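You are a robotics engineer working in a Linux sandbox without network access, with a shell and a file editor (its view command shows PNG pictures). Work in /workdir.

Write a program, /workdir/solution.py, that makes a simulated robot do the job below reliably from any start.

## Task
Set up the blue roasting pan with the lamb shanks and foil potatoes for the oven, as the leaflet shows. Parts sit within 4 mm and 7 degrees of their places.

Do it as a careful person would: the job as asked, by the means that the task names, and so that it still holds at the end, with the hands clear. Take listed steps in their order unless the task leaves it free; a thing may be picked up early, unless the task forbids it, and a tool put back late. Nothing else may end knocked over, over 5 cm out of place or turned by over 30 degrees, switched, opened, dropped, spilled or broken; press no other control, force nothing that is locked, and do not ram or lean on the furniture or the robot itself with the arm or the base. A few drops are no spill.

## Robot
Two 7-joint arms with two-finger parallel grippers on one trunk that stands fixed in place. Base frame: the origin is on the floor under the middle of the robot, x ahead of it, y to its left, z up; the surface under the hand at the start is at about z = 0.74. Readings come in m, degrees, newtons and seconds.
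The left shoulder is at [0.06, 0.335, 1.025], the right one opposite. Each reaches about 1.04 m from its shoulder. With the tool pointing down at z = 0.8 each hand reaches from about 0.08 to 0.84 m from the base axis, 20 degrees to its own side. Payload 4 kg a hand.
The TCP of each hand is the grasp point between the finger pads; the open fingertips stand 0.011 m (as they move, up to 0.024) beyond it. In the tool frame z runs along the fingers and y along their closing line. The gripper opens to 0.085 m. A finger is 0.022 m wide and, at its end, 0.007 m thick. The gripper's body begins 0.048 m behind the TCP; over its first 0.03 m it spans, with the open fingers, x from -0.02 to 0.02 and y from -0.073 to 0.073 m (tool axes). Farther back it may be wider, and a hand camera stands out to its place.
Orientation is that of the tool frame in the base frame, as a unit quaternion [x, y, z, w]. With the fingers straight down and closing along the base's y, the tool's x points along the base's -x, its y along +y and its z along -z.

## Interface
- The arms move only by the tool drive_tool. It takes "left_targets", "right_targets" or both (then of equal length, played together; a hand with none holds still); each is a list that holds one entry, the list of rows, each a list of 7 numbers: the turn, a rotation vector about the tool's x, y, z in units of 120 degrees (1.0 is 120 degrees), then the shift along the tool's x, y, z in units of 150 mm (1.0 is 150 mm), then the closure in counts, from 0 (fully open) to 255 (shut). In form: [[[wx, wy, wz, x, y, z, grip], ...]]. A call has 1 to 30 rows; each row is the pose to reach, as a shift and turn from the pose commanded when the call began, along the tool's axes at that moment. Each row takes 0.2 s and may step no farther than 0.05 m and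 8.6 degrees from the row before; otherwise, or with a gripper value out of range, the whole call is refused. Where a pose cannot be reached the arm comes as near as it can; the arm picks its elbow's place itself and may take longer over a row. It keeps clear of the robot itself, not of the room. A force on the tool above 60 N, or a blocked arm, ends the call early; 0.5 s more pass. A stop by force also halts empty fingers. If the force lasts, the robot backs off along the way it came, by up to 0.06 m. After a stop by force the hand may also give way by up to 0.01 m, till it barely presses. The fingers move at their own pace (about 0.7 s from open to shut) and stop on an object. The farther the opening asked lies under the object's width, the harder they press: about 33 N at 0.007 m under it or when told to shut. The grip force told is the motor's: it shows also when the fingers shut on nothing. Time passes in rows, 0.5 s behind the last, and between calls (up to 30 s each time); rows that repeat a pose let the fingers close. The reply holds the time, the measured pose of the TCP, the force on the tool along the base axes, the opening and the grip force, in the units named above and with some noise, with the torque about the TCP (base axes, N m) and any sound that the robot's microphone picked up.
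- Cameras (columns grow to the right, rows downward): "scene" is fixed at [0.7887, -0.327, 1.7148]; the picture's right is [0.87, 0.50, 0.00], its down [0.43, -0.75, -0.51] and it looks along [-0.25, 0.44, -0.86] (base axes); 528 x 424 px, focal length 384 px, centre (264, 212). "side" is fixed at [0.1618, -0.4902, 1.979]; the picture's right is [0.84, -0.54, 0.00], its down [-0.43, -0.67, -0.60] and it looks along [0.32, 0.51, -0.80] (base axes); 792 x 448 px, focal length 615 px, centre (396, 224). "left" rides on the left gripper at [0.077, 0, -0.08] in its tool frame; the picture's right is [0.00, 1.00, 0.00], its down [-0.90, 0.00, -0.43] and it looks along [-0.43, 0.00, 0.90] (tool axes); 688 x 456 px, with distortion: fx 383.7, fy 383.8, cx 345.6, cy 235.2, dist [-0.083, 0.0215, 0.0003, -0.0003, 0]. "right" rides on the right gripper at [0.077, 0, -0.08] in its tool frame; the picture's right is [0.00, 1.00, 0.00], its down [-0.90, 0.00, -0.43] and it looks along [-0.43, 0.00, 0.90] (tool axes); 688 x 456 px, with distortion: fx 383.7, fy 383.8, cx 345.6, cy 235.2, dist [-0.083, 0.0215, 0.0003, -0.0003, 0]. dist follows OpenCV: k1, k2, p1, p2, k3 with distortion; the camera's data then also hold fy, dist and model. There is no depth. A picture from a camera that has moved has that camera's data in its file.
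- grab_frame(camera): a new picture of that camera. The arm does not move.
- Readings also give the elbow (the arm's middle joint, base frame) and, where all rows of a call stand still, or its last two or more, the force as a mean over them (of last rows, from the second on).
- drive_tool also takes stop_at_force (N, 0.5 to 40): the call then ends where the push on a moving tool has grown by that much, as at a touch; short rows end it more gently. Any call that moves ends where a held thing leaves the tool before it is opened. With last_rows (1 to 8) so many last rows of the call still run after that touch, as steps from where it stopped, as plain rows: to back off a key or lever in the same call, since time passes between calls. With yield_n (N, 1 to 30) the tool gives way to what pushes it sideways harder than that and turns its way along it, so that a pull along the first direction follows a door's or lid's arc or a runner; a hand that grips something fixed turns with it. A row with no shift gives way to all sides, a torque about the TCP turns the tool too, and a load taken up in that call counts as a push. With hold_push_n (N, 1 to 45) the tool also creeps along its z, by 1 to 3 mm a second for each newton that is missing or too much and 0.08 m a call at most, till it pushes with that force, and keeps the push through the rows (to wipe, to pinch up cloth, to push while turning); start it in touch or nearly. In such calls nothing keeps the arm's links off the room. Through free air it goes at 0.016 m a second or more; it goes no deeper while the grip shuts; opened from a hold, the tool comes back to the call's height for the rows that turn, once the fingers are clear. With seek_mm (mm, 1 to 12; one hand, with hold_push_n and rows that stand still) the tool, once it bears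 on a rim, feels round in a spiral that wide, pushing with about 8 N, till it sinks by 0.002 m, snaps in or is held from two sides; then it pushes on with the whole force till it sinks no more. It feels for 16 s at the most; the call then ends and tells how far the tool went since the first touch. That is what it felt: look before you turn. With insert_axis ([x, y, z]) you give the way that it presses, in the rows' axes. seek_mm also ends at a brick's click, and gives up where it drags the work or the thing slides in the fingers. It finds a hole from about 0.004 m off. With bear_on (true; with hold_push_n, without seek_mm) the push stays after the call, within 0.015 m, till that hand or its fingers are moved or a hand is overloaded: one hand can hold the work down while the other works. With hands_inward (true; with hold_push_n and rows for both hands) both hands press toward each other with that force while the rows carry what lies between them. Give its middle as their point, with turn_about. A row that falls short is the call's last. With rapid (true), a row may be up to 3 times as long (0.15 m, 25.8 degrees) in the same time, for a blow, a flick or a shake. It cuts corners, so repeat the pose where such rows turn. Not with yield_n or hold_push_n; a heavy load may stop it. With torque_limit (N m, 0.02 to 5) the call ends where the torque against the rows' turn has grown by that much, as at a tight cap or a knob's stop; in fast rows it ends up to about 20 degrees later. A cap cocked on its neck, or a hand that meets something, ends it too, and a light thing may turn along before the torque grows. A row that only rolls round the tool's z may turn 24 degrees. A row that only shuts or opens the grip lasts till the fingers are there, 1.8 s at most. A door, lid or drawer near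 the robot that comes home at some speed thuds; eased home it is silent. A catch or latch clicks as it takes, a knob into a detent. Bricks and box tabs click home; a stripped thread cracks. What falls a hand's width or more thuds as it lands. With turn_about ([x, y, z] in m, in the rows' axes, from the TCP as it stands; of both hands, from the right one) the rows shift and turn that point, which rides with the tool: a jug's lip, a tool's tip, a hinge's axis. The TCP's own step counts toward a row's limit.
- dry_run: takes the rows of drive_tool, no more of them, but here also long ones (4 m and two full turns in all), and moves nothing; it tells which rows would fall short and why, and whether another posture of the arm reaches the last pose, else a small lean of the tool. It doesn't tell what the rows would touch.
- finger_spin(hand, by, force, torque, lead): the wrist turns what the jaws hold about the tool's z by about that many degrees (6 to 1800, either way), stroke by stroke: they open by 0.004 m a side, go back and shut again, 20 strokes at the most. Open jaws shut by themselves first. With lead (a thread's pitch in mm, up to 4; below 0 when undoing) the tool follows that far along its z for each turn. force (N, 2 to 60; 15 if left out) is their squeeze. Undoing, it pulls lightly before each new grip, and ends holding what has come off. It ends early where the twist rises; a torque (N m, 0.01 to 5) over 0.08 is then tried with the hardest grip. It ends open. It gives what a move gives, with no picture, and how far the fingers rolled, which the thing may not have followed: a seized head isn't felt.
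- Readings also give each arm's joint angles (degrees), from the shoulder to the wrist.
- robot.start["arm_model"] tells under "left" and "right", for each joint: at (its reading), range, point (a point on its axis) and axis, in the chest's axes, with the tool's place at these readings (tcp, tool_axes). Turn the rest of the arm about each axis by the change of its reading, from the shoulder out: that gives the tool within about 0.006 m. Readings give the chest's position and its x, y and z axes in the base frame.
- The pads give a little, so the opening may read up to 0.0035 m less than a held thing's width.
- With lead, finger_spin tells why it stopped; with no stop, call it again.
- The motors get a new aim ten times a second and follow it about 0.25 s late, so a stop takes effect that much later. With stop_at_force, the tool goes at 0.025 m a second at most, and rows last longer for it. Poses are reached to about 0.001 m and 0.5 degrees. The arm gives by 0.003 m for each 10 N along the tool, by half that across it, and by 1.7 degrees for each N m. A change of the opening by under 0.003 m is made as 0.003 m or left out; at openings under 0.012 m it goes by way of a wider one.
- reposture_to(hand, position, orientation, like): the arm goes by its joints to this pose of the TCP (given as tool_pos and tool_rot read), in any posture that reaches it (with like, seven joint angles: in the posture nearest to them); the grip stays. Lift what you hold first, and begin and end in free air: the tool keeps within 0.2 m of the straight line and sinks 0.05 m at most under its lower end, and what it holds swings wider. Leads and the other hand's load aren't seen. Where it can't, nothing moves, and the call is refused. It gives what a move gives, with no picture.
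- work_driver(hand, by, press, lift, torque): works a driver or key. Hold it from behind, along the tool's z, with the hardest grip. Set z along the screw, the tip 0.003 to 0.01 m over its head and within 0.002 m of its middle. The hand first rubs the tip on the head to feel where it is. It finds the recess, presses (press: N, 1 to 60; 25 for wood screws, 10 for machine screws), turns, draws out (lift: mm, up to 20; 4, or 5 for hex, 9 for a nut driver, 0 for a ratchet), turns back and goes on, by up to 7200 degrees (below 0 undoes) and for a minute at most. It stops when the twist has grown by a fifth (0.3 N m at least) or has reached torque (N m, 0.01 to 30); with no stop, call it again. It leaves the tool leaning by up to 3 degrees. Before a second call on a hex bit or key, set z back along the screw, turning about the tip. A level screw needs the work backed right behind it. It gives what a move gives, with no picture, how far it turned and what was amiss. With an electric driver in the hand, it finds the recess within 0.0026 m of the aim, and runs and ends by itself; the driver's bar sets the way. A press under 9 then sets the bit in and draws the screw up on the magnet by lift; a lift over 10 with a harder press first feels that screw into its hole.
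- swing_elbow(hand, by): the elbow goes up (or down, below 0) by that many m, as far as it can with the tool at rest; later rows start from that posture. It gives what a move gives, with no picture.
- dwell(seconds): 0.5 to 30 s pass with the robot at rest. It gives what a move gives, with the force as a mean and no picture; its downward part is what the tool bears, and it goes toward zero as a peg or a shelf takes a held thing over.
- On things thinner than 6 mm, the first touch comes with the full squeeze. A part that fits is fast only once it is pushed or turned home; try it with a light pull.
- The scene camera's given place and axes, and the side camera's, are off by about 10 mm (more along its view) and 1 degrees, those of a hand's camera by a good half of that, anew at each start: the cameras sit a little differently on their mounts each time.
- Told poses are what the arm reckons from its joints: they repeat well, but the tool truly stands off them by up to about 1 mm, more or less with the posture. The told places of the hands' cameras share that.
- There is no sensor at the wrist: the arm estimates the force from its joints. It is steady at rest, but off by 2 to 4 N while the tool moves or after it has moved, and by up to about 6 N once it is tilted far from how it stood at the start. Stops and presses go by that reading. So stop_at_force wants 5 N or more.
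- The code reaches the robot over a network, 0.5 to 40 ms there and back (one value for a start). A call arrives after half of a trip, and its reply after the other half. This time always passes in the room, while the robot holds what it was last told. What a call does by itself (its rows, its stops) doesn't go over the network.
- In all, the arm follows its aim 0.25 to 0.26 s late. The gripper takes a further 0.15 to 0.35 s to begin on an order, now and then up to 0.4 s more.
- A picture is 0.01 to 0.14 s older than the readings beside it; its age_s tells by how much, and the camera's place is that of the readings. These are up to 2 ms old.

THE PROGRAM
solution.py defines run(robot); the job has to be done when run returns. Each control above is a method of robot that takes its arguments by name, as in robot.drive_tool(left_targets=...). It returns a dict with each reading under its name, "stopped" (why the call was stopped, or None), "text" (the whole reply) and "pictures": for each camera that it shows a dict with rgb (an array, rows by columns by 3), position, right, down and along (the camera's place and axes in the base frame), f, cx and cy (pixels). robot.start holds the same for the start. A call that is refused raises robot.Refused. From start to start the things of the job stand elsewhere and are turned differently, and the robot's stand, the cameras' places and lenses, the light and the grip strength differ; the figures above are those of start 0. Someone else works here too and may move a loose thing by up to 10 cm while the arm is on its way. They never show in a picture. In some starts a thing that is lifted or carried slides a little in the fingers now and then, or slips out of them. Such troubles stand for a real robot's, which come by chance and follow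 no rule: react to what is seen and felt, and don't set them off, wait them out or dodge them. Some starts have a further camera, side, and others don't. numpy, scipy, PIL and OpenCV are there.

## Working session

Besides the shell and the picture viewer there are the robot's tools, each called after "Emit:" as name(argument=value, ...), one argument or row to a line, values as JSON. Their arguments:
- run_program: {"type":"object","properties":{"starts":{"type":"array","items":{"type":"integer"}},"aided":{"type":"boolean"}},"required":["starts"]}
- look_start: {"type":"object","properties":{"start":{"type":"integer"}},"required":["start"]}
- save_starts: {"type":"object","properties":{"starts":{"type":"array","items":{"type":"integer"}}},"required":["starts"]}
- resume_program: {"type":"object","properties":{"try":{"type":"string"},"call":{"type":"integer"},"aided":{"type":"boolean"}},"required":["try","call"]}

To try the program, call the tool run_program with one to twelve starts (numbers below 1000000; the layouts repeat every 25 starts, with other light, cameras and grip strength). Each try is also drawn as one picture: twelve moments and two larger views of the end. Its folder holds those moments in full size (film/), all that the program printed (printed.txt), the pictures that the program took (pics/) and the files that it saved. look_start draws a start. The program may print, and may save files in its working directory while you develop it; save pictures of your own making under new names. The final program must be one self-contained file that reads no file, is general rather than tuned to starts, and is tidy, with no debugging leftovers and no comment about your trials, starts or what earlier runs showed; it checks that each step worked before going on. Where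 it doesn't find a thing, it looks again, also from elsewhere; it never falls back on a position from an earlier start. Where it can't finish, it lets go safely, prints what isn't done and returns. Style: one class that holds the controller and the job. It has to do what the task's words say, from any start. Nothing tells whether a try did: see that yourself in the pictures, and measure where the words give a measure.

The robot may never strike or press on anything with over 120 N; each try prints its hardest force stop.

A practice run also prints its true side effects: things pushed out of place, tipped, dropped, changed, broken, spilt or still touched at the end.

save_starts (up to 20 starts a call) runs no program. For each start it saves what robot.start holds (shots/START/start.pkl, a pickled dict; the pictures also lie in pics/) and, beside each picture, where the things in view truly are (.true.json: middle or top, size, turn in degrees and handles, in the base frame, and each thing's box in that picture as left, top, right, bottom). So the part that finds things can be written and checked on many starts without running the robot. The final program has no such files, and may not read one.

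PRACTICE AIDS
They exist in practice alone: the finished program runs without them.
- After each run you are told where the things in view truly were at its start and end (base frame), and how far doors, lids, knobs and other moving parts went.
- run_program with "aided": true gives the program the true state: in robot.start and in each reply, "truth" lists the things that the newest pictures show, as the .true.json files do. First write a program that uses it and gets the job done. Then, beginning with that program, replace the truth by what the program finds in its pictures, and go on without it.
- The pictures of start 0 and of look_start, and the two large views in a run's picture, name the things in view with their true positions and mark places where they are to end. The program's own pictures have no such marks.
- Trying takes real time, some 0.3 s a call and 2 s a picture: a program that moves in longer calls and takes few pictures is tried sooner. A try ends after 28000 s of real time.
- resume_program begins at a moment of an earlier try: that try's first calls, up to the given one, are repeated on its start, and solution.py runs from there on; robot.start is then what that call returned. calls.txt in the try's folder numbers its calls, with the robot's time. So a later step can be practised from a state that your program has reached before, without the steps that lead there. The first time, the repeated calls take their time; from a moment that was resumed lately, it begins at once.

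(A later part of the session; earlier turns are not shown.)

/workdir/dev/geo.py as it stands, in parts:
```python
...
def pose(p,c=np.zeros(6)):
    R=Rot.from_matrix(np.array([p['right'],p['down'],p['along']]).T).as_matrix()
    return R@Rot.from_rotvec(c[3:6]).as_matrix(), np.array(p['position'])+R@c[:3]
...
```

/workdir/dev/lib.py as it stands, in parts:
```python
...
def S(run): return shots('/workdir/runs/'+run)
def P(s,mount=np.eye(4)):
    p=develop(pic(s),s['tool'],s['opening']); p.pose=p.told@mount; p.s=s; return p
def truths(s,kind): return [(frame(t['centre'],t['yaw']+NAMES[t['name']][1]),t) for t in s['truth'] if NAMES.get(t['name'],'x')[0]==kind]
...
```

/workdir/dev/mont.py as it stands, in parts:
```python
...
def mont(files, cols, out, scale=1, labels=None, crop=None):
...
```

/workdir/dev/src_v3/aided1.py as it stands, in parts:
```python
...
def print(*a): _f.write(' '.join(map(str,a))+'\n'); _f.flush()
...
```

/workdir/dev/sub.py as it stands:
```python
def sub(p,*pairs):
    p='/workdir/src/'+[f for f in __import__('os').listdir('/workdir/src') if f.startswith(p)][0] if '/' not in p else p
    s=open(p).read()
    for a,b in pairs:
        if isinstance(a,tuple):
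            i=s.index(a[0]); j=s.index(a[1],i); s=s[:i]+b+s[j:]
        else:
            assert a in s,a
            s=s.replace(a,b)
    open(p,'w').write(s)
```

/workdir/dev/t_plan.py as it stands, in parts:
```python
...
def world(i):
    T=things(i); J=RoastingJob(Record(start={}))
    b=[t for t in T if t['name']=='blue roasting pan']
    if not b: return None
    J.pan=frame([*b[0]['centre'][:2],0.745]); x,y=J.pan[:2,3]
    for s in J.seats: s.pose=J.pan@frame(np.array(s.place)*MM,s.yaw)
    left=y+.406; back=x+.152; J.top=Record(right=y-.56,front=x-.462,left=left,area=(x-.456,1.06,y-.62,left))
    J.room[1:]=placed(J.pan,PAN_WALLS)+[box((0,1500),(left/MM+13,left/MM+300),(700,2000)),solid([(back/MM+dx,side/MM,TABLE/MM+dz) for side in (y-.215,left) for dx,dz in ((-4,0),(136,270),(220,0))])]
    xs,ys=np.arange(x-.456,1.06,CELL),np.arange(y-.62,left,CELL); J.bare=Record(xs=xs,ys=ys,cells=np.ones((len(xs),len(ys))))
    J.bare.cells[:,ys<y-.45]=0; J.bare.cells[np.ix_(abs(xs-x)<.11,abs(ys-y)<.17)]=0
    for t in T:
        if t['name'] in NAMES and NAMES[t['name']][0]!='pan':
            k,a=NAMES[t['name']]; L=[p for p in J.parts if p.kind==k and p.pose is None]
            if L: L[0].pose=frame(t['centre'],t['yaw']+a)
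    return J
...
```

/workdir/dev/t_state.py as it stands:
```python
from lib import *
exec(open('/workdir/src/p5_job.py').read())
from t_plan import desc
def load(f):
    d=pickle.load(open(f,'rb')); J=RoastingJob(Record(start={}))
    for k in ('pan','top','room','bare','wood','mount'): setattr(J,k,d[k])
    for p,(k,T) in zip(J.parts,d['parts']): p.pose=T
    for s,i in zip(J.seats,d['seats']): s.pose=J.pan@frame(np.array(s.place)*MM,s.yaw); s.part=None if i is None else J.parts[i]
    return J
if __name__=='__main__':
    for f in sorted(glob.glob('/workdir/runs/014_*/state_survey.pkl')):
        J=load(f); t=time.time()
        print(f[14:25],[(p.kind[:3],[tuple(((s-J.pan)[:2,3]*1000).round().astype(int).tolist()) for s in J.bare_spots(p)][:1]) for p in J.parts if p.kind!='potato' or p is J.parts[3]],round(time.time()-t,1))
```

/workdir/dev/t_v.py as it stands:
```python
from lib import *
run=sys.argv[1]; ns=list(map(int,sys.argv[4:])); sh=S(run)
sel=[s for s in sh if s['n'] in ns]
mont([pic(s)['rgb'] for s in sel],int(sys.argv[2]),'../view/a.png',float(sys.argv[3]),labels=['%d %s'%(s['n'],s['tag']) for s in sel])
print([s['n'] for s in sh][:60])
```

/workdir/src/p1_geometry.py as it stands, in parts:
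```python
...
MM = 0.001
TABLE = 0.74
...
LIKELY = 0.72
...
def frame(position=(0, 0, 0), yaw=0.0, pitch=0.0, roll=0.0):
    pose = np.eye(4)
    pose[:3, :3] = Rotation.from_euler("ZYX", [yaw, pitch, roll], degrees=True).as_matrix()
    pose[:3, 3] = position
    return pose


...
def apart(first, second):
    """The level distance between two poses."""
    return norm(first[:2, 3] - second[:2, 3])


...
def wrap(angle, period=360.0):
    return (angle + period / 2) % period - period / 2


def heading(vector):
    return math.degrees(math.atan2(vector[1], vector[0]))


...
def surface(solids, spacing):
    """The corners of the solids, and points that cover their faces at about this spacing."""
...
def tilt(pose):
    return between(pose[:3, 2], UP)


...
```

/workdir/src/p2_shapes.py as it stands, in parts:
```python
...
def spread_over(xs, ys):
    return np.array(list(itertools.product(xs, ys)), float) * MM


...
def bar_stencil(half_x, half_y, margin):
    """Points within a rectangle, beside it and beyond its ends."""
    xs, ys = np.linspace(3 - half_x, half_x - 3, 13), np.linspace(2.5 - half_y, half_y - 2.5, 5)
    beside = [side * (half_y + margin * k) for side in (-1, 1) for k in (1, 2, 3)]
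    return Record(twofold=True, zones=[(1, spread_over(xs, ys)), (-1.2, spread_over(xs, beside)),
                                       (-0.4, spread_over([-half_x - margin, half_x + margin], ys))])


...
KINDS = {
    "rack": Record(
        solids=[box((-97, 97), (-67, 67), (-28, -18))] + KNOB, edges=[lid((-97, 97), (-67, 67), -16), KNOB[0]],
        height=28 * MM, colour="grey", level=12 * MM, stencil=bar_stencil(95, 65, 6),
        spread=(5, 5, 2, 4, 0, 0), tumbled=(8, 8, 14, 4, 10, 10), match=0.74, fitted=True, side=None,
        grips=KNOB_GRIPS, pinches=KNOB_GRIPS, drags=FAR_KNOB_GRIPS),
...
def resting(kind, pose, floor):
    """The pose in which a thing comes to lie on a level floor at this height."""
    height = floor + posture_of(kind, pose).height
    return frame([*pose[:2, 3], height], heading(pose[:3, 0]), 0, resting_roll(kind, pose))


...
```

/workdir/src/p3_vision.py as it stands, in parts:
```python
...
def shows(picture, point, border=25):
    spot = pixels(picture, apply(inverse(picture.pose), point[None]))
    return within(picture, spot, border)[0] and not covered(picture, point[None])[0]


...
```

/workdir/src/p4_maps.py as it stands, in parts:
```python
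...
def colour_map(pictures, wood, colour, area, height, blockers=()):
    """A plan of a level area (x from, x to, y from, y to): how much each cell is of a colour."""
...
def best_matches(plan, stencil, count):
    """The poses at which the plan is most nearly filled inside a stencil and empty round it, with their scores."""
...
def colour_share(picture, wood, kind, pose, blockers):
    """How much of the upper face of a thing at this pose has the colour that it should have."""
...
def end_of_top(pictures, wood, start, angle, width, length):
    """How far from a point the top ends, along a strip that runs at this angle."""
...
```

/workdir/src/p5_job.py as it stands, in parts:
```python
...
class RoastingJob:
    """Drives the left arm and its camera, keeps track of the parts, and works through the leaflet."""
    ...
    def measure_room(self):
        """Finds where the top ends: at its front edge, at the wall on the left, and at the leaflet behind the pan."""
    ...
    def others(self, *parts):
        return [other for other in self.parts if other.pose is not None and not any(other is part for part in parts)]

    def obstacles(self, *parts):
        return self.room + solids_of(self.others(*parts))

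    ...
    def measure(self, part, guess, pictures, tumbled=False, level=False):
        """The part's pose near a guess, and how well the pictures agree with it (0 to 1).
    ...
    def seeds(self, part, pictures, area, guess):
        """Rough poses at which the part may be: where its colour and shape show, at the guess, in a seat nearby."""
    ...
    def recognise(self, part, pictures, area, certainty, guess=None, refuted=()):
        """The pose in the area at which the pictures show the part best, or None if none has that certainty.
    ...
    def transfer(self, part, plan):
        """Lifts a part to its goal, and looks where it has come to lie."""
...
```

View /workdir/view/a.png

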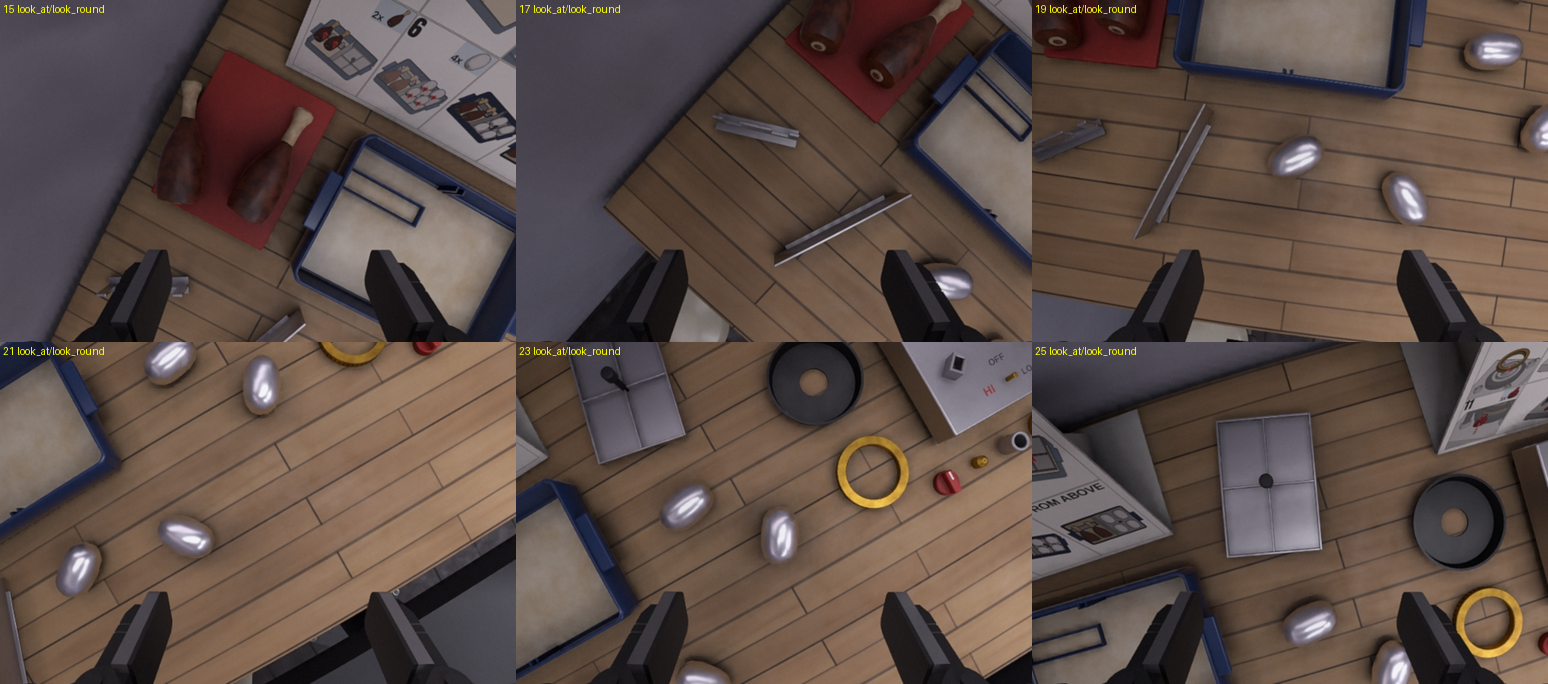

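```bash
cd /workdir/dev; cat > t_surv.py <<'EOF'
from t_state import *
def rebuild(run):
    J=RoastingJob(Record(start={}))
    J.mount,J.pan,J.wood=pickle.load(open('/workdir/runs/%s/cal.pkl'%run,'rb'))
    for s in J.seats: s.pose=J.pan@frame(np.array(s.place)*MM,s.yaw)
    sh=S(run); n=[k for k,s in enumerate(sh) if 'look_round' in s['tag']][0]
    m=n
    while m<len(sh) and m<n+6 and 'look_round' in sh[m]['tag']: m+=1
    sh=sh[n-5:m]
    J.overview=[P(s,J.mount) for s in sh]; J.measure_room()
    return J,sh
if __name__=='__main__':
    run=sys.argv[1]; kind=sys.argv[2]
    J,sh=rebuild(run); pics=J.overview
    for p in J.parts:
        if p.kind==kind: break
        p.pose=J.recognise(p,pics,J.top.area,LIKELY)
    part=[p for p in J.parts if p.kind==kind][0]
    T=[truths(s,kind) for s in sh if truths(s,kind)][0][0][0]; print('true',(T-J.pan)[:3,3]*1000,heading(T[:3,0]))
    for seed,score in J.seeds(part,pics,J.top.area,None):
        print((seed-J.pan)[:3,3]*1000,round(heading(seed[:3,0])),round(tilt(seed)),round(score,2))
    for k,p in enumerate(pics):
        if shows(p,T[:3,3]): print(k,round(apart(p.pose,T),3),J.measure(part,T,[p])[1],colour_share(p,J.wood,KINDS[kind],T,J.obstacles(part)[1:]))
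    plan=colour_map(pics,J.wood,'grey',J.top.area,TABLE+KINDS[kind].level,J.obstacles(part)[1:])
    im=(np.nan_to_num(plan.cells,nan=0.3)[::-1,::-1]*255).astype(np.uint8)
    im=cv2.cvtColor(im,cv2.COLOR_GRAY2RGB); im=cv2.resize(im,(688,456))
    mont([im,pic(sh[6])['rgb']],2,'../view/a.png',1.0)
EOF
python3 t_surv.py 026_start308 divider
```

```text
true [-246.78  135.54   17.  ] -21.0
[ 380. -332.   -3.] 90 0 0.79
[ 380. -332.   -3.] 90 99 0.79
[ 380. -332.   -3.] -90 99 0.79
[ 380. -296.   -3.] 90 0 0.77
[ 380. -296.   -3.] 90 99 0.77
[ 380. -296.   -3.] -90 99 0.77
[ 372. -292.   -3.] 90 0 0.59
[ 376. -368.   -3.] 85 0 0.51
[ 376. -368.   -3.] 85 99 0.51
[ 376. -368.   -3.] -95 99 0.51
[ 368. -396.   -3.] 90 0 0.49
[ 372. -344.   -3.] 85 0 0.49
[100. -72.  -3.] 90 0 0.4
[64. 72. -3.] 90 0 0.38
6 0.114 0.9310061735012112 0.8820670201228216
7 0.16 0.8978081598033183 0.7091309474064753
```

View /workdir/view/a.png

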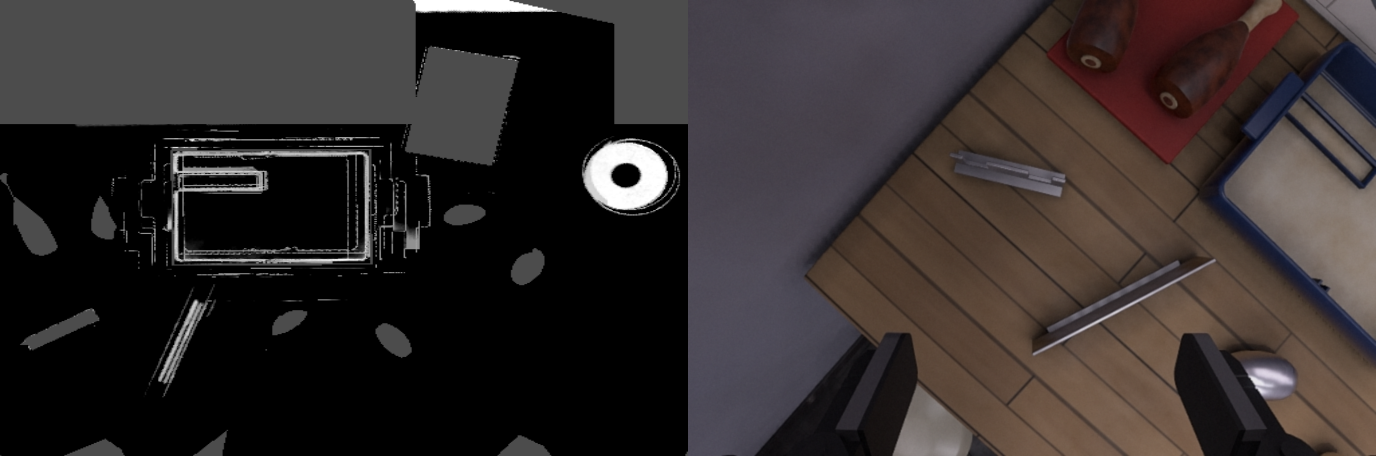

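```bash
cd /workdir/dev; nproc; cat > t_rank.py <<'EOF'
from t_surv import *
import os, multiprocessing as mp
def one(run):
    try: J,sh=rebuild(run)
    except Exception as e: return run+' '+repr(e)[:50]
    pics=J.overview; o=[]
    x,y=J.pan[:2,3]
    far=x+0.15+end_of_top(pics,J.wood,np.array([x+0.15,y-0.36,TABLE]),0,0.25,0.35)
    for p in J.parts:
        Ts=[T for s in sh for T,t in truths(s,p.kind)]
        if p.kind in('rest','divider'):
            kind=KINDS[p.kind]; plan=colour_map(pics,J.wood,'grey',J.top.area,TABLE+kind.level,J.obstacles(p)[1:])
            m=best_matches(plan,kind.stencil,20)
            r=[(k,round(s,2)) for k,(T,s) in enumerate(m) if apart(T,Ts[0])<0.02][:1]
            o.append((p.kind,r))
        p.pose=J.recognise(p,pics,J.top.area,LIKELY)
    return '%s %d %.2f far %.3f %s'%(run,len(pics),x,far-x,o)
if __name__=='__main__':
    runs=[r for r in sorted(os.listdir('/workdir/runs')) if r[:3] in sys.argv[1:]]
    with mp.Pool(4) as p:
        for l in p.imap(one,runs): print(l.replace('np.float64',''))
EOF
OMP_NUM_THREADS=1 timeout 550 python3 t_rank.py 023 024 026
```

```text
2
023_start106 10 0.68 far 0.356 [('rest', [(0, (0.81))]), ('divider', [(1, (0.56))])]
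023_start112 10 0.68 far 0.342 [('rest', [(0, (0.9))]), ('divider', [(0, (0.7))])]
023_start119 10 0.73 far 0.340 [('rest', [(0, (0.74))]), ('divider', [(0, (0.87))])]
023_start123 11 0.73 far 0.356 [('rest', [(0, (0.91))]), ('divider', [])]
024_start200 10 0.68 far 0.358 [('rest', [(1, (0.79))]), ('divider', [(1, (0.48))])]
024_start201 10 0.73 far 0.354 [('rest', [(0, (0.84))]), ('divider', [(0, (0.5))])]
024_start202 10 0.68 far 0.352 [('rest', [(0, (0.72))]), ('divider', [(0, (0.5))])]
024_start203 10 0.68 far 0.358 [('rest', [(0, (0.77))]), ('divider', [(1, (0.52))])]
024_start204 11 0.68 far 0.356 [('rest', [(0, (0.9))]), ('divider', [(0, (0.57))])]
024_start207 10 0.68 far 0.350 [('rest', [(0, (0.8))]), ('divider', [(0, (0.58))])]
024_start210 10 0.68 far 0.342 [('rest', [(0, (0.81))]), ('divider', [(0, (0.77))])]
024_start213 10 0.68 far 0.354 [('rest', [(0, (0.83))]), ('divider', [(0, (0.72))])]
024_start215 10 0.68 far 0.350 [('rest', [(0, (0.82))]), ('divider', [(0, (0.55))])]
024_start218 10 0.68 far 0.356 [('rest', [(0, (0.84))]), ('divider', [(1, (0.59))])]
024_start221 10 0.68 far 0.356 [('rest', [(0, (0.9))]), ('divider', [(0, (0.59))])]
024_start224 10 0.73 far 0.358 [('rest', [(0, (0.81))]), ('divider', [(0, (0.63))])]
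026_start305 11 0.68 far 0.356 [('rest', [(0, (0.85))]), ('divider', [(2, (0.69))])]
026_start306 11 0.68 far 0.356 [('rest', [(0, (0.85))]), ('divider', [(2, (0.63))])]
026_start308 11 0.68 far 0.358 [('rest', [(2, (0.8))]), ('divider', [(5, (0.36))])]
026_start309 11 0.68 far 0.356 [('rest', [(0, (0.9))]), ('divider', [(1, (0.64))])]
026_start312 11 0.68 far 0.356 [('rest', [(0, (0.95))]), ('divider', [(1, (0.56))])]
026_start314 11 0.73 far 0.356 [('rest', [(0, (0.86))]), ('divider', [(0, (0.54))])]
026_start316 11 0.68 far 0.356 [('rest', [(0, (0.82))]), ('divider', [(3, (0.53))])]
026_start317 11 0.68 far 0.356 [('rest', [(2, (0.78))]), ('divider', [(0, (0.73))])]
026_start319 11 0.73 far 0.356 [('rest', [(0, (0.82))]), ('divider', [(0, (0.79))])]
026_start320 11 0.68 far 0.356 [('rest', [(0, (0.84))]), ('divider', [(4, (0.47))])]
026_start322 11 0.73 far 0.356 [('rest', [(0, (0.89))]), ('divider', [(0, (0.61))])]
026_start323 11 0.73 far 0.356 [('rest', [(0, (0.92))]), ('divider', [(5, (0.32))])]
```

```bash
cd /workdir/dev; cat > t_rank.py <<'EOF'
from t_surv import *
import os, multiprocessing as mp
def st(ys,bes,ends=90,w=1.2):
    xs=np.linspace(-77,77,13)
    return Record(twofold=True,zones=[(1,spread_over(xs,ys)),(-w,spread_over(xs,[s*b for s in(-1,1) for b in bes])),(-0.4,spread_over([-ends,ends],ys))])
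V={'cur':KINDS['divider'].stencil,'half':st((-1.5,0,1.5),(13,17,21)),'half2':st((-1.5,0,1.5),(13,19,25,31)),'skip':st((-5.5,-3.5,3.5,5.5),(12,18,24))}
def one(run):
    try: J,sh=rebuild(run)
    except Exception as e: return run+' '+repr(e)[:50]
    pics=J.overview; o=[]
    x,y=J.pan[:2,3]; a=J.top.area; J.top.area=(a[0],x+.35,a[2],a[3])
    for p in J.parts:
        Ts=[T for s in sh for T,t in truths(s,p.kind)]
        if p.kind in('divider',):
            kind=KINDS[p.kind]; plan=colour_map(pics,J.wood,'grey',J.top.area,TABLE+kind.level,J.obstacles(p)[1:])
            for n,s_ in V.items():
                m=best_matches(plan,s_,20)
                r=[(k,round(s,2),round(apart(T,Ts[0])*1000)) for k,(T,s) in enumerate(m) if apart(T,Ts[0])<0.03][:1]
                o.append('%s %s'%(n,r[0] if r else '-'))
        else:
            Ts=[T for T in Ts if all(apart(T,q.pose)>.02 for q in J.others())]
            if Ts: p.pose=Ts[0]
    return '%s %s'%(run,' | '.join(o))
if __name__=='__main__':
    runs=[r for r in sorted(os.listdir('/workdir/runs')) if r[:3] in sys.argv[1:]]
    with mp.Pool(2) as p:
        for l in p.imap(one,runs): print(l.replace('np.float64',''))
EOF
OMP_NUM_THREADS=1 timeout 550 python3 t_rank.py 023 024 026
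```

```text
023_start106 cur (0, (0.56), 2) | half (0, (0.64), 2) | half2 (0, (0.65), 2) | skip (0, (0.6), 3)
023_start112 cur (1, (0.7), 1) | half (2, (0.79), 8) | half2 (2, (0.74), 8) | skip (1, (0.76), 8)
023_start119 cur (0, (0.87), 1) | half (0, (0.89), 3) | half2 (0, (0.91), 3) | skip (0, (0.9), 1)
023_start123 cur - | half (19, (0.32), 3) | half2 (1, (0.51), 2) | skip (9, (0.28), 7)
024_start200 cur (0, (0.48), 5) | half (0, (0.59), 5) | half2 (0, (0.61), 5) | skip (0, (0.54), 9)
024_start201 cur (0, (0.5), 3) | half (0, (0.56), 3) | half2 (0, (0.6), 1) | skip (1, (0.46), 3)
024_start202 cur (0, (0.5), 3) | half (0, (0.64), 3) | half2 (0, (0.7), 8) | skip (0, (0.6), 7)
024_start203 cur (0, (0.52), 1) | half (0, (0.6), 4) | half2 (0, (0.64), 1) | skip (1, (0.48), 1)
024_start204 cur (0, (0.57), 1) | half (0, (0.71), 3) | half2 (0, (0.74), 1) | skip (0, (0.53), 1)
024_start207 cur (0, (0.58), 2) | half (0, (0.84), 2) | half2 (0, (0.87), 2) | skip (0, (0.73), 5)
024_start210 cur (0, (0.77), 2) | half (0, (0.89), 2) | half2 (0, (0.86), 2) | skip (0, (0.66), 2)
024_start213 cur (0, (0.72), 4) | half (0, (0.77), 4) | half2 (0, (0.77), 4) | skip (0, (0.78), 5)
024_start215 cur (0, (0.55), 1) | half (0, (0.69), 4) | half2 (0, (0.68), 4) | skip (0, (0.58), 9)
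024_start218 cur (0, (0.59), 1) | half (0, (0.76), 3) | half2 (0, (0.76), 3) | skip (0, (0.64), 1)
024_start221 cur (1, (0.59), 2) | half (2, (0.74), 3) | half2 (2, (0.77), 3) | skip (2, (0.62), 2)
024_start224 cur (0, (0.63), 2) | half (0, (0.7), 7) | half2 (0, (0.75), 2) | skip (0, (0.64), 6)
026_start305 cur (0, (0.69), 4) | half (0, (0.78), 5) | half2 (0, (0.76), 5) | skip (0, (0.76), 4)
026_start306 cur (0, (0.63), 2) | half (0, (0.75), 2) | half2 (0, (0.78), 2) | skip (0, (0.65), 2)
026_start308 cur (3, (0.36), 4) | half (1, (0.53), 4) | half2 (0, (0.6), 5) | skip (0, (0.52), 1)
026_start309 cur (0, (0.64), 2) | half (0, (0.78), 9) | half2 (0, (0.8), 4) | skip (0, (0.76), 7)
026_start312 cur (0, (0.56), 8) | half (0, (0.82), 9) | half2 (0, (0.82), 4) | skip (0, (0.74), 1)
026_start314 cur (0, (0.54), 3) | half (0, (0.65), 3) | half2 (0, (0.69), 6) | skip (0, (0.59), 3)
026_start316 cur (0, (0.53), 2) | half (0, (0.69), 4) | half2 (0, (0.71), 4) | skip (0, (0.57), 8)
026_start317 cur (0, (0.73), 1) | half (0, (0.76), 5) | half2 (0, (0.8), 5) | skip (0, (0.78), 1)
026_start319 cur (0, (0.79), 1) | half (0, (0.88), 1) | half2 (0, (0.9), 5) | skip (0, (0.85), 1)
026_start320 cur (1, (0.47), 1) | half (1, (0.59), 4) | half2 (0, (0.64), 4) | skip (2, (0.58), 7)
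026_start322 cur (0, (0.61), 1) | half (1, (0.74), 5) | half2 (0, (0.81), 5) | skip (0, (0.65), 1)
026_start323 cur (5, (0.32), 3) | half (8, (0.41), 3) | half2 (1, (0.51), 1) | skip (5, (0.34), 1)
```

```bash
cd /workdir/dev; sed -i "s/^V=.*/V={'half2':st((-1.5,0,1.5),(13,19,25,31)),'cur2':st((-5.5,-2.75,0,2.75,5.5),(14,20,26,32)),'mid':st((-4,-2,0,2,4),(14,20,26,32)),'m3':st((-3,-1.5,0,1.5,3),(14,20,26,32))}/" t_rank.py; OMP_NUM_THREADS=1 timeout 550 python3 t_rank.py 023 024 026 | grep -E "123|308|320|323|201|221|112|200"
```

```text
023_start112 half2 (2, (0.74), 8) | cur2 (1, (0.69), 4) | mid (2, (0.71), 1) | m3 (2, (0.74), 4)
023_start123 half2 (1, (0.51), 2) | cur2 (0, (0.48), 2) | mid (0, (0.5), 2) | m3 (0, (0.53), 2)
024_start200 half2 (0, (0.61), 5) | cur2 (0, (0.55), 9) | mid (0, (0.55), 5) | m3 (0, (0.58), 5)
024_start201 half2 (0, (0.6), 1) | cur2 (0, (0.59), 9) | mid (0, (0.58), 9) | m3 (0, (0.59), 1)
024_start221 half2 (2, (0.77), 3) | cur2 (2, (0.65), 7) | mid (2, (0.71), 2) | m3 (2, (0.71), 4)
026_start308 half2 (0, (0.6), 5) | cur2 (1, (0.41), 4) | mid (4, (0.41), 5) | m3 (1, (0.49), 5)
026_start320 half2 (0, (0.64), 4) | cur2 (0, (0.62), 1) | mid (0, (0.61), 1) | m3 (0, (0.62), 4)
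026_start323 half2 (1, (0.51), 1) | cur2 (1, (0.47), 1) | mid (0, (0.49), 4) | m3 (0, (0.51), 4)
```

```bash
cd /workdir/dev; python3 - <<'EOF'
from sub import sub
sub('p2',("stencil=bar_stencil(80, 8, 4)","stencil=bar_stencil(80, 8, 7)"))
sub('p5',
("area=(front + 0.006, 1.06, y - 0.62, left))","area=(front + 0.006, x + 0.345, y - 0.62, left))"),
("seeds = best_matches(plan, kind.stencil, 5)","seeds = best_matches(plan, kind.stencil, 8 if kind.side else 5)"),
("return max(x - half, area[0]), x + half, y - half, min(y + half, area[3])","return max(x - half, area[0]), min(x + half, area[1]), y - half, min(y + half, area[3])"),
(('    def bare_spots(self, part):','        wood = cv2.blur'),'''    def turn_to_go(self, part):
        """How far a shank has to be turned to point as the leaflet shows; the other parts fit either way round."""
        return 0 if KINDS[part.kind].stencil.twofold else wrap(heading(self.pan[:3, 0]) - heading(part.pose[:3, 0]))

    def bare_spots(self, part, turn=0):
        """The two nearest poses on the bare top at which a part, turned by so much, has room all round it."""
'''),
("flat, points = resting(kind, part.pose, TABLE), surface(kind.solids, 12 * MM)","flat, points = resting(kind, frame(yaw=turn) @ part.pose, TABLE), surface(kind.solids, 12 * MM)"),
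(("        spots = sorted((spot for spot in spots if apart(spot, flat)","    # ------------------------------------------------------------ handling"),'''        spots = [spot for spot in spots if apart(spot, part.pose) > 0.06]
        return list(itertools.islice(filter(free, sorted(spots, key=lambda spot: apart(spot, part.pose))), 2))

'''),
(('        """Moves a part to where it has room. One','        if not KINDS[part.kind].drags'),'''        """Moves a part to where it has room, and turns a shank a good part of its way.

        One that cannot be lifted is drawn to where it has more room, or is nearer.
        """
        for turn in dict.fromkeys(np.clip(self.turn_to_go(part), -limit, limit) for limit in (90, 45, 0)):
            plan = self.plan(part, self.bare_spots(part, turn))
            if plan:
                self.transfer(part, plan)
                return True
'''),
('''        spots = self.bare_spots(part)
        stand_ins = [Record(kind=part.kind, pose=spot, failed=[]) for spot in spots[::2]]
''','''        spots, ideal = self.bare_spots(part), self.bare_spots(part, self.turn_to_go(part))
        stand_ins = [Record(kind=part.kind, pose=spot, failed=[]) for spot in ideal]
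'''),
)
EOF
sed -i 's/area=(x-.456,1.06,/area=(x-.456,x+.345,/' t_plan.py
grep -n "MAKE-WAY\|take\|TAKEN\|took\|== seat" ../runs/026_start314/dev.txt | cut -c1-150 | sed -n 8,30p; echo; sed -n '/seat shank/,/seat potato/p' ../runs/026_start316/dev.txt | cut -c1-170 | head -90
```

```text
43: 57 t=116 take rack0 c16 d0 x0 w18 o40 r40 (26,-14) -> [  0.1 -77.   28. ] 0.0
46: 62 t=123   took 0.0177 TRUE-off [-0.  -1.1  0.2] -0 tilt 0
54: 70 t=138 == seat shank (0, 109, 29) try 1 cpu 18
57: 72 t=142 take shank1 c66 d0 x-24 w56 o74 r74 (10,29) -> [ -0.1 109.   29. ] 0.0
60: 77 t=150   took 0.0541 TRUE-off [ 0.3 -0.8  0.2] -0 tilt 0
69: 86 t=167 == seat shank (0, 43, 29) try 1 cpu 20
72: 88 t=169 MAKE-WAY shank2
73: 88 t=169 == seat shank (0, 43, 29) try 2 cpu 21
76: 90 t=170 MAKE-WAY shank2
77: 90 t=170 == seat shank (0, 43, 29) try 3 cpu 21
80: 92 t=172 MAKE-WAY shank2
81: 92 t=172 == seat shank (0, 43, 29) try 4 cpu 22
84: 94 t=174 MAKE-WAY shank2
85: 94 t=174 == seat shank (0, 43, 29) try 5 cpu 22
88: 96 t=175 MAKE-WAY shank2
89: 96 t=175 == seat shank (0, 43, 29) try 6 cpu 23
92: 98 t=176 MAKE-WAY shank2
93: 98 t=176 == seat shank (0, 43, 29) try 7 cpu 24
96:100 t=178 MAKE-WAY shank2
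97:100 t=178 == seat shank (0, 43, 29) try 8 cpu 24
100:102 t=179 MAKE-WAY shank2
101:102 t=179 == seat shank (0, 43, 29) try 9 cpu 25
104:104 t=180 MAKE-WAY shank2

 72 t=157 == seat shank (0, 109, 29) try 1 cpu 17
 74 t=162     see shank2 1 1.0 [-265.   111.7   21.7] -6.4 m0.78 other 0.22 TRUE-off [ 0.4 -0.   2.3] 0 tilt 0
 74 t=162     refine shank2 1 [-265.3  111.6   24. ] -6.4 m0.73 TRUE-off [0.6 0.  0. ] 0 tilt 0
 74 t=162 take shank2 c49 d0 x-24 w56 o74 r74 (0,30) -> [ -0.8 109.   29. ] 0.4
 76 t=166     close_in shank2 1 [-265.2  111.6   24.1] -6.2 m0.76 TRUE-off [ 0.5  0.1 -0.1] 0 tilt 0
 76 t=166     close_in shank2 2 [-265.2  111.6   24. ] -6.2 m0.73 TRUE-off [0.6 0.  0. ] 0 tilt 0
 79 t=171   took 0.054 TRUE-off [ 0.6  0.2 -0.4] 0 tilt 0
 81 t=175   carried 0.054 [-25.5 100.2 117.6] 0.3 TRUE-off [ 0.9  0.4 -0.2] -0 tilt 0
      ! 83 stopped in row 9 (left hand): the force on the tool changed by as much as was asked; the commanded pose now lies on the row's line, as far along as the tool go
 84 t=182   lowered [-0.3 -0.3  1.9] [0.2, 0.1, -1.4] 0.054 TRUE-off [ 0.1 -0.4  1. ] -0 tilt 0
 86 t=185   released 0.0736 TRUE-off [ 0.1 -1.4  0. ] -0 tilt 0
 88 t=187     refresh rest7 1 [45.4 77.3 22.4] 90.8 m0.85 TRUE-off [-0.7 -0.9 -1.4] -1 tilt 0
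 88 t=187     see shank2 1 1.0 [ -0.9 108.8  27.6] 0.6 m0.81 other 0.36 TRUE-off [ 0.2 -1.3  1.4] -1 tilt 0
 88 t=187     refine shank2 1 [ -1.3 108.8  29. ] 0.6 m0.77 TRUE-off [ 0.7 -1.2  0. ] -1 tilt 0
 88 t=187 SEATED shank2 (0, 109, 29) [-0.6 -0.1  0. ] TRUE-off [ 0.1 -1.4  0. ] -0 tilt 0
 88 t=187 == seat shank (0, 43, 29) try 1 cpu 19
 90 t=190     see shank1 1 1.0 [ 73.7 389.6  22.9] 0.6 m0.73 other 0.41 TRUE-off [ 0.7 -0.   2.1] -1 tilt 44
 93 t=192   tumbled shank1 [ 73.5 389.7  23.5] 0.6 TRUE-off [ 0.9 -0.1  1.5] -1 tilt 44
 93 t=192 MAKE-WAY shank1
 93 t=192 take shank1 c56 d0 x41 w17 o34 r34 (15,38) -> [  9.8 326.1  23.5] 0.6
 95 t=197     close_in shank1 1 [ 72.2 390.7  23.6] 0.4 m0.70 TRUE-off [ 2.1 -1.1  1.4] -0 tilt 44
 95 t=197     close_in shank1 2 [ 74.  389.9  23.5] 0.7 m0.63 TRUE-off [ 0.4 -0.3  1.5] -1 tilt 44
100 t=204   NOT-TAKEN 0.034 TRUE-off [ 16.1  32.1 -38.8] -1 tilt 44
102 t=207     see shank1 1 1.0 [ 73.5 389.8  23.4] 0.8 m0.72 other 0.41 TRUE-off [ 0.8 -0.2  1.6] -1 tilt 44
105 t=209   tumbled shank1 [ 73.5 389.7  23.7] 0.7 TRUE-off [ 0.9 -0.1  1.3] -1 tilt 44
105 t=209 == seat shank (0, 43, 29) try 2 cpu 22
105 t=209 MAKE-WAY shank1
105 t=209 take shank1 c58 d0 x41 w17 o26 r34 (15,29) -> [  9.8 326.1  23.7] 0.7
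107 t=215     close_in shank1 1 [ 72.3 390.2  24.4] -0.1 m0.65 TRUE-off [ 2.1 -0.6  0.6] 0 tilt 44
107 t=215     close_in shank1 2 [ 73.5 389.9  23.7] 0.8 m0.65 TRUE-off [ 0.9 -0.3  1.3] -1 tilt 44
112 t=222   NOT-TAKEN 0.0255 TRUE-off [ 15.7  26.2 -44.5] -1 tilt 42
114 t=226     see shank1 1 1.0 [ 74.6 389.1  23. ] 0.4 m0.71 other 0.43 TRUE-off [-0.2  0.5  2. ] -0 tilt 42
117 t=228   tumbled shank1 [ 74.6 389.   24. ] 0.2 TRUE-off [-0.2  0.6  1. ] -0 tilt 42
117 t=228 == seat shank (0, 43, 29) try 3 cpu 25
117 t=228 MAKE-WAY shank1
117 t=228 take shank1 c70 d0 x41 w17 o34 r34 (30,34) -> [ 11.  325.4  24. ] 0.2
119 t=233     close_in shank1 1 [ 74.4 390.2  23.7] 0.3 m0.70 TRUE-off [-0.  -0.6  1.3] -0 tilt 42
119 t=233     close_in shank1 2 [ 74.6 389.2  24. ] 0.3 m0.66 TRUE-off [-0.2  0.4  1. ] -0 tilt 42
      ! 121 stopped in row 2 (left hand): the force on the tool changed by as much as was asked; the commanded pose now lies on the row's line, as far along as the tool g
122 t=238   NOT-TAKEN 0.0337 TRUE-off [ 30.1  32.4 -37.6] -0 tilt 42
124 t=242     see shank1 1 1.0 [ 74.6 389.7  23.8] 0.6 m0.71 other 0.41 TRUE-off [-0.2 -0.1  1.2] -1 tilt 42
127 t=244   tumbled shank1 [ 74.3 389.6  23.3] 0.6 TRUE-off [ 0.1 -0.   1.7] -1 tilt 42
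127 t=244 == seat shank (0, 43, 29) try 4 cpu 28
127 t=244 MAKE-WAY shank1
127 t=244 take shank1 c96 d0 x41 w17 o34 r34 (15,38) -> [ 10.6 326.   23.3] 0.6
129 t=248     close_in shank1 1 [ 73.  390.5  23.5] 0.0 m0.70 TRUE-off [ 1.3 -0.9  1.5] -0 tilt 42
129 t=248     close_in shank1 2 [ 74.5 389.9  23.3] 0.6 m0.65 TRUE-off [-0.1 -0.3  1.7] -1 tilt 42
132 t=253   took 0.0207 TRUE-off [ 1.5 -1.1  1. ] -1 tilt 42
136 t=263   released 0.0344 TRUE-off [12.4 59.5  0.7] -3 tilt 120
138 t=265     see shank1 1 1.0 [ 22.  386.8  22.5] -1.9 m0.75 other 0.43 TRUE-off [ 0.4 -1.2  1.5] -0 tilt 120
140 t=268     see shank1 1 1.0 [ 22.7 386.1  22.2] -2.0 m0.76 other 0.49 TRUE-off [-0.3 -0.5  1.8] 0 tilt 120
140 t=268     refine shank1 1 [ 22.8 385.8  24. ] -2.2 m0.74 TRUE-off [-0.4 -0.3  0. ] 0 tilt 120
140 t=268 == seat shank (0, 43, 29) try 5 cpu 31
140 t=268 MAKE-WAY shank1
140 t=268 take shank1 c250 d0 x-4 w52 o56 r56 (0,30) -> [-222.  240.   24.] -2.2
142 t=274     close_in shank1 1 [ 22.6 385.2  24.5] -2.3 m0.73 TRUE-off [-0.2  0.3 -0.5] 0 tilt 120
142 t=274     close_in shank1 2 [ 22.5 385.6  24. ] -2.2 m0.72 TRUE-off [-0.1 -0.   0. ] 0 tilt 120
145 t=279   took 0.0514 TRUE-off [-0.1  0.1 -0.6] 0 tilt 119
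147 t=284   carried 0.0514 [-226.8  230.2  122. ] -2.3 TRUE-off [ 0.8  0.9 -1.2] 0 tilt 119
      ! 149 stopped in row 8 (left hand): the force on the tool changed by as much as was asked; the commanded pose now lies on the row's line, as far along as the tool g
150 t=291   lowered [ 0.5 -1.1  2.7] [-3.0, -0.4, -1.8] 0.0514 TRUE-off [ 1.4 -0.3  1. ] 0 tilt 119
152 t=294   released 0.0559 TRUE-off [ 0.4 -0.4  0. ] -1 tilt 120
154 t=296     see shank1 1 1.0 [-222.3  239.6   22.2] -3.1 m0.72 other 0.38 TRUE-off [0.7 0.  1.8] 0 tilt 120
154 t=296     refine shank1 1 [-222.8  239.6   24. ] -3.0 m0.68 TRUE-off [1.2 0.  0. ] 0 tilt 120
154 t=296 == seat shank (0, 43, 29) try 6 cpu 33
154 t=296 take shank1 c125 d15 x-24 w56 o74 r60 (0,0) -> [-0.3 43.  29. ] 0.4
156 t=300     close_in shank1 1 [-223.   239.7   23.3] -2.9 m0.73 TRUE-off [1.4 0.  0.7] -0 tilt 120
156 t=300     close_in shank1 2 [-223.1  239.7   24. ] -2.9 m0.70 TRUE-off [1.4 0.  0. ] -0 tilt 120
159 t=304   took 0.054 TRUE-off [ 0.6 -0.1 -0.9] -0 tilt 120
161 t=309   carried 0.054 [-24.3  42.6 119.7] 0.0 TRUE-off [ 0.7 -0.1 -1.1] 0 tilt 119
162 t=312   lowered [-0.1 -0.3 14.8] [-1.0, -1.2, -0.1] 0.054 TRUE-off [ 0.7 -0.4 14. ] -0 tilt 120
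164 t=314   released 0.0596 TRUE-off [ 0.7 -0.4  0. ] 1 tilt 120
166 t=316     refresh shank2 1 [ -1.4 108.7  29. ] 0.4 m0.74 TRUE-off [ 0.7 -1.1  0. ] -0 tilt 0
166 t=316     refresh rest7 1 [45.3 76.8 22.4] 90.8 m0.84 TRUE-off [-1.2 -1.1 -1.4] -1 tilt 0
166 t=316     refresh divider8 1 [ 0.1  0.6 21.3] -179.6 m0.96 TRUE-off [-0.3 -0.   0.7] -0 tilt 0
166 t=316     see shank1 1 1.0 [-0.  43.1 28.3] 0.9 m0.72 other 0.46 TRUE-off [ 0.4 -0.5  0.7] 0 tilt 120
166 t=316     refine shank1 1 [-0.1 43.1 29. ] 0.8 m0.70 TRUE-off [ 0.5 -0.5  0. ] 0 tilt 120
166 t=316 SEATED shank1 (0, 43, 29) [ 0.2  0.1 -0. ] TRUE-off [ 0.7 -0.4  0. ] 1 tilt 120
166 t=316 == seat potato (48, -110, 28) try 1 cpu 35
```

```bash
cd /workdir; sed -n '93,100p;106,112p;118,122p;128,136p' runs/026_start316/calls.txt | cut -c1-260; ls runs/026_start316; cd dev; python3 t_v.py 026_start316 3 0.75 90 95 107 119 129 138 >/dev/null
```

```text
93 192.2 s grab_frame
94 196.8 s drive_tool
95 196.8 s grab_frame
96 197.6 s drive_tool
97 199.8 s drive_tool
98 201.1 s drive_tool
99 202.2 s drive_tool
100 203.7 s drive_tool
106 215.1 s drive_tool
107 215.1 s grab_frame
108 215.9 s drive_tool
109 218.1 s drive_tool
110 219.2 s drive_tool
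111 220.6 s drive_tool
112 222.1 s drive_tool
118 233.4 s drive_tool
119 233.4 s grab_frame
120 234.2 s drive_tool
121 236.6 s drive_tool
122 238.1 s drive_tool
128 248.3 s drive_tool
129 248.3 s grab_frame
130 249.2 s drive_tool
131 251.3 s drive_tool
132 252.7 s drive_tool
133 257.2 s drive_tool
134 259.1 s drive_tool
135 261.1 s drive_tool
136 262.6 s drive_tool
cal.pkl
calls.txt
dev.txt
film
film.png
log.pkl
pics
printed.txt
solution.py
state_105.pkl
state_117.pkl
state_127.pkl
state_140.pkl
state_93.pkl
state_survey.pkl
```

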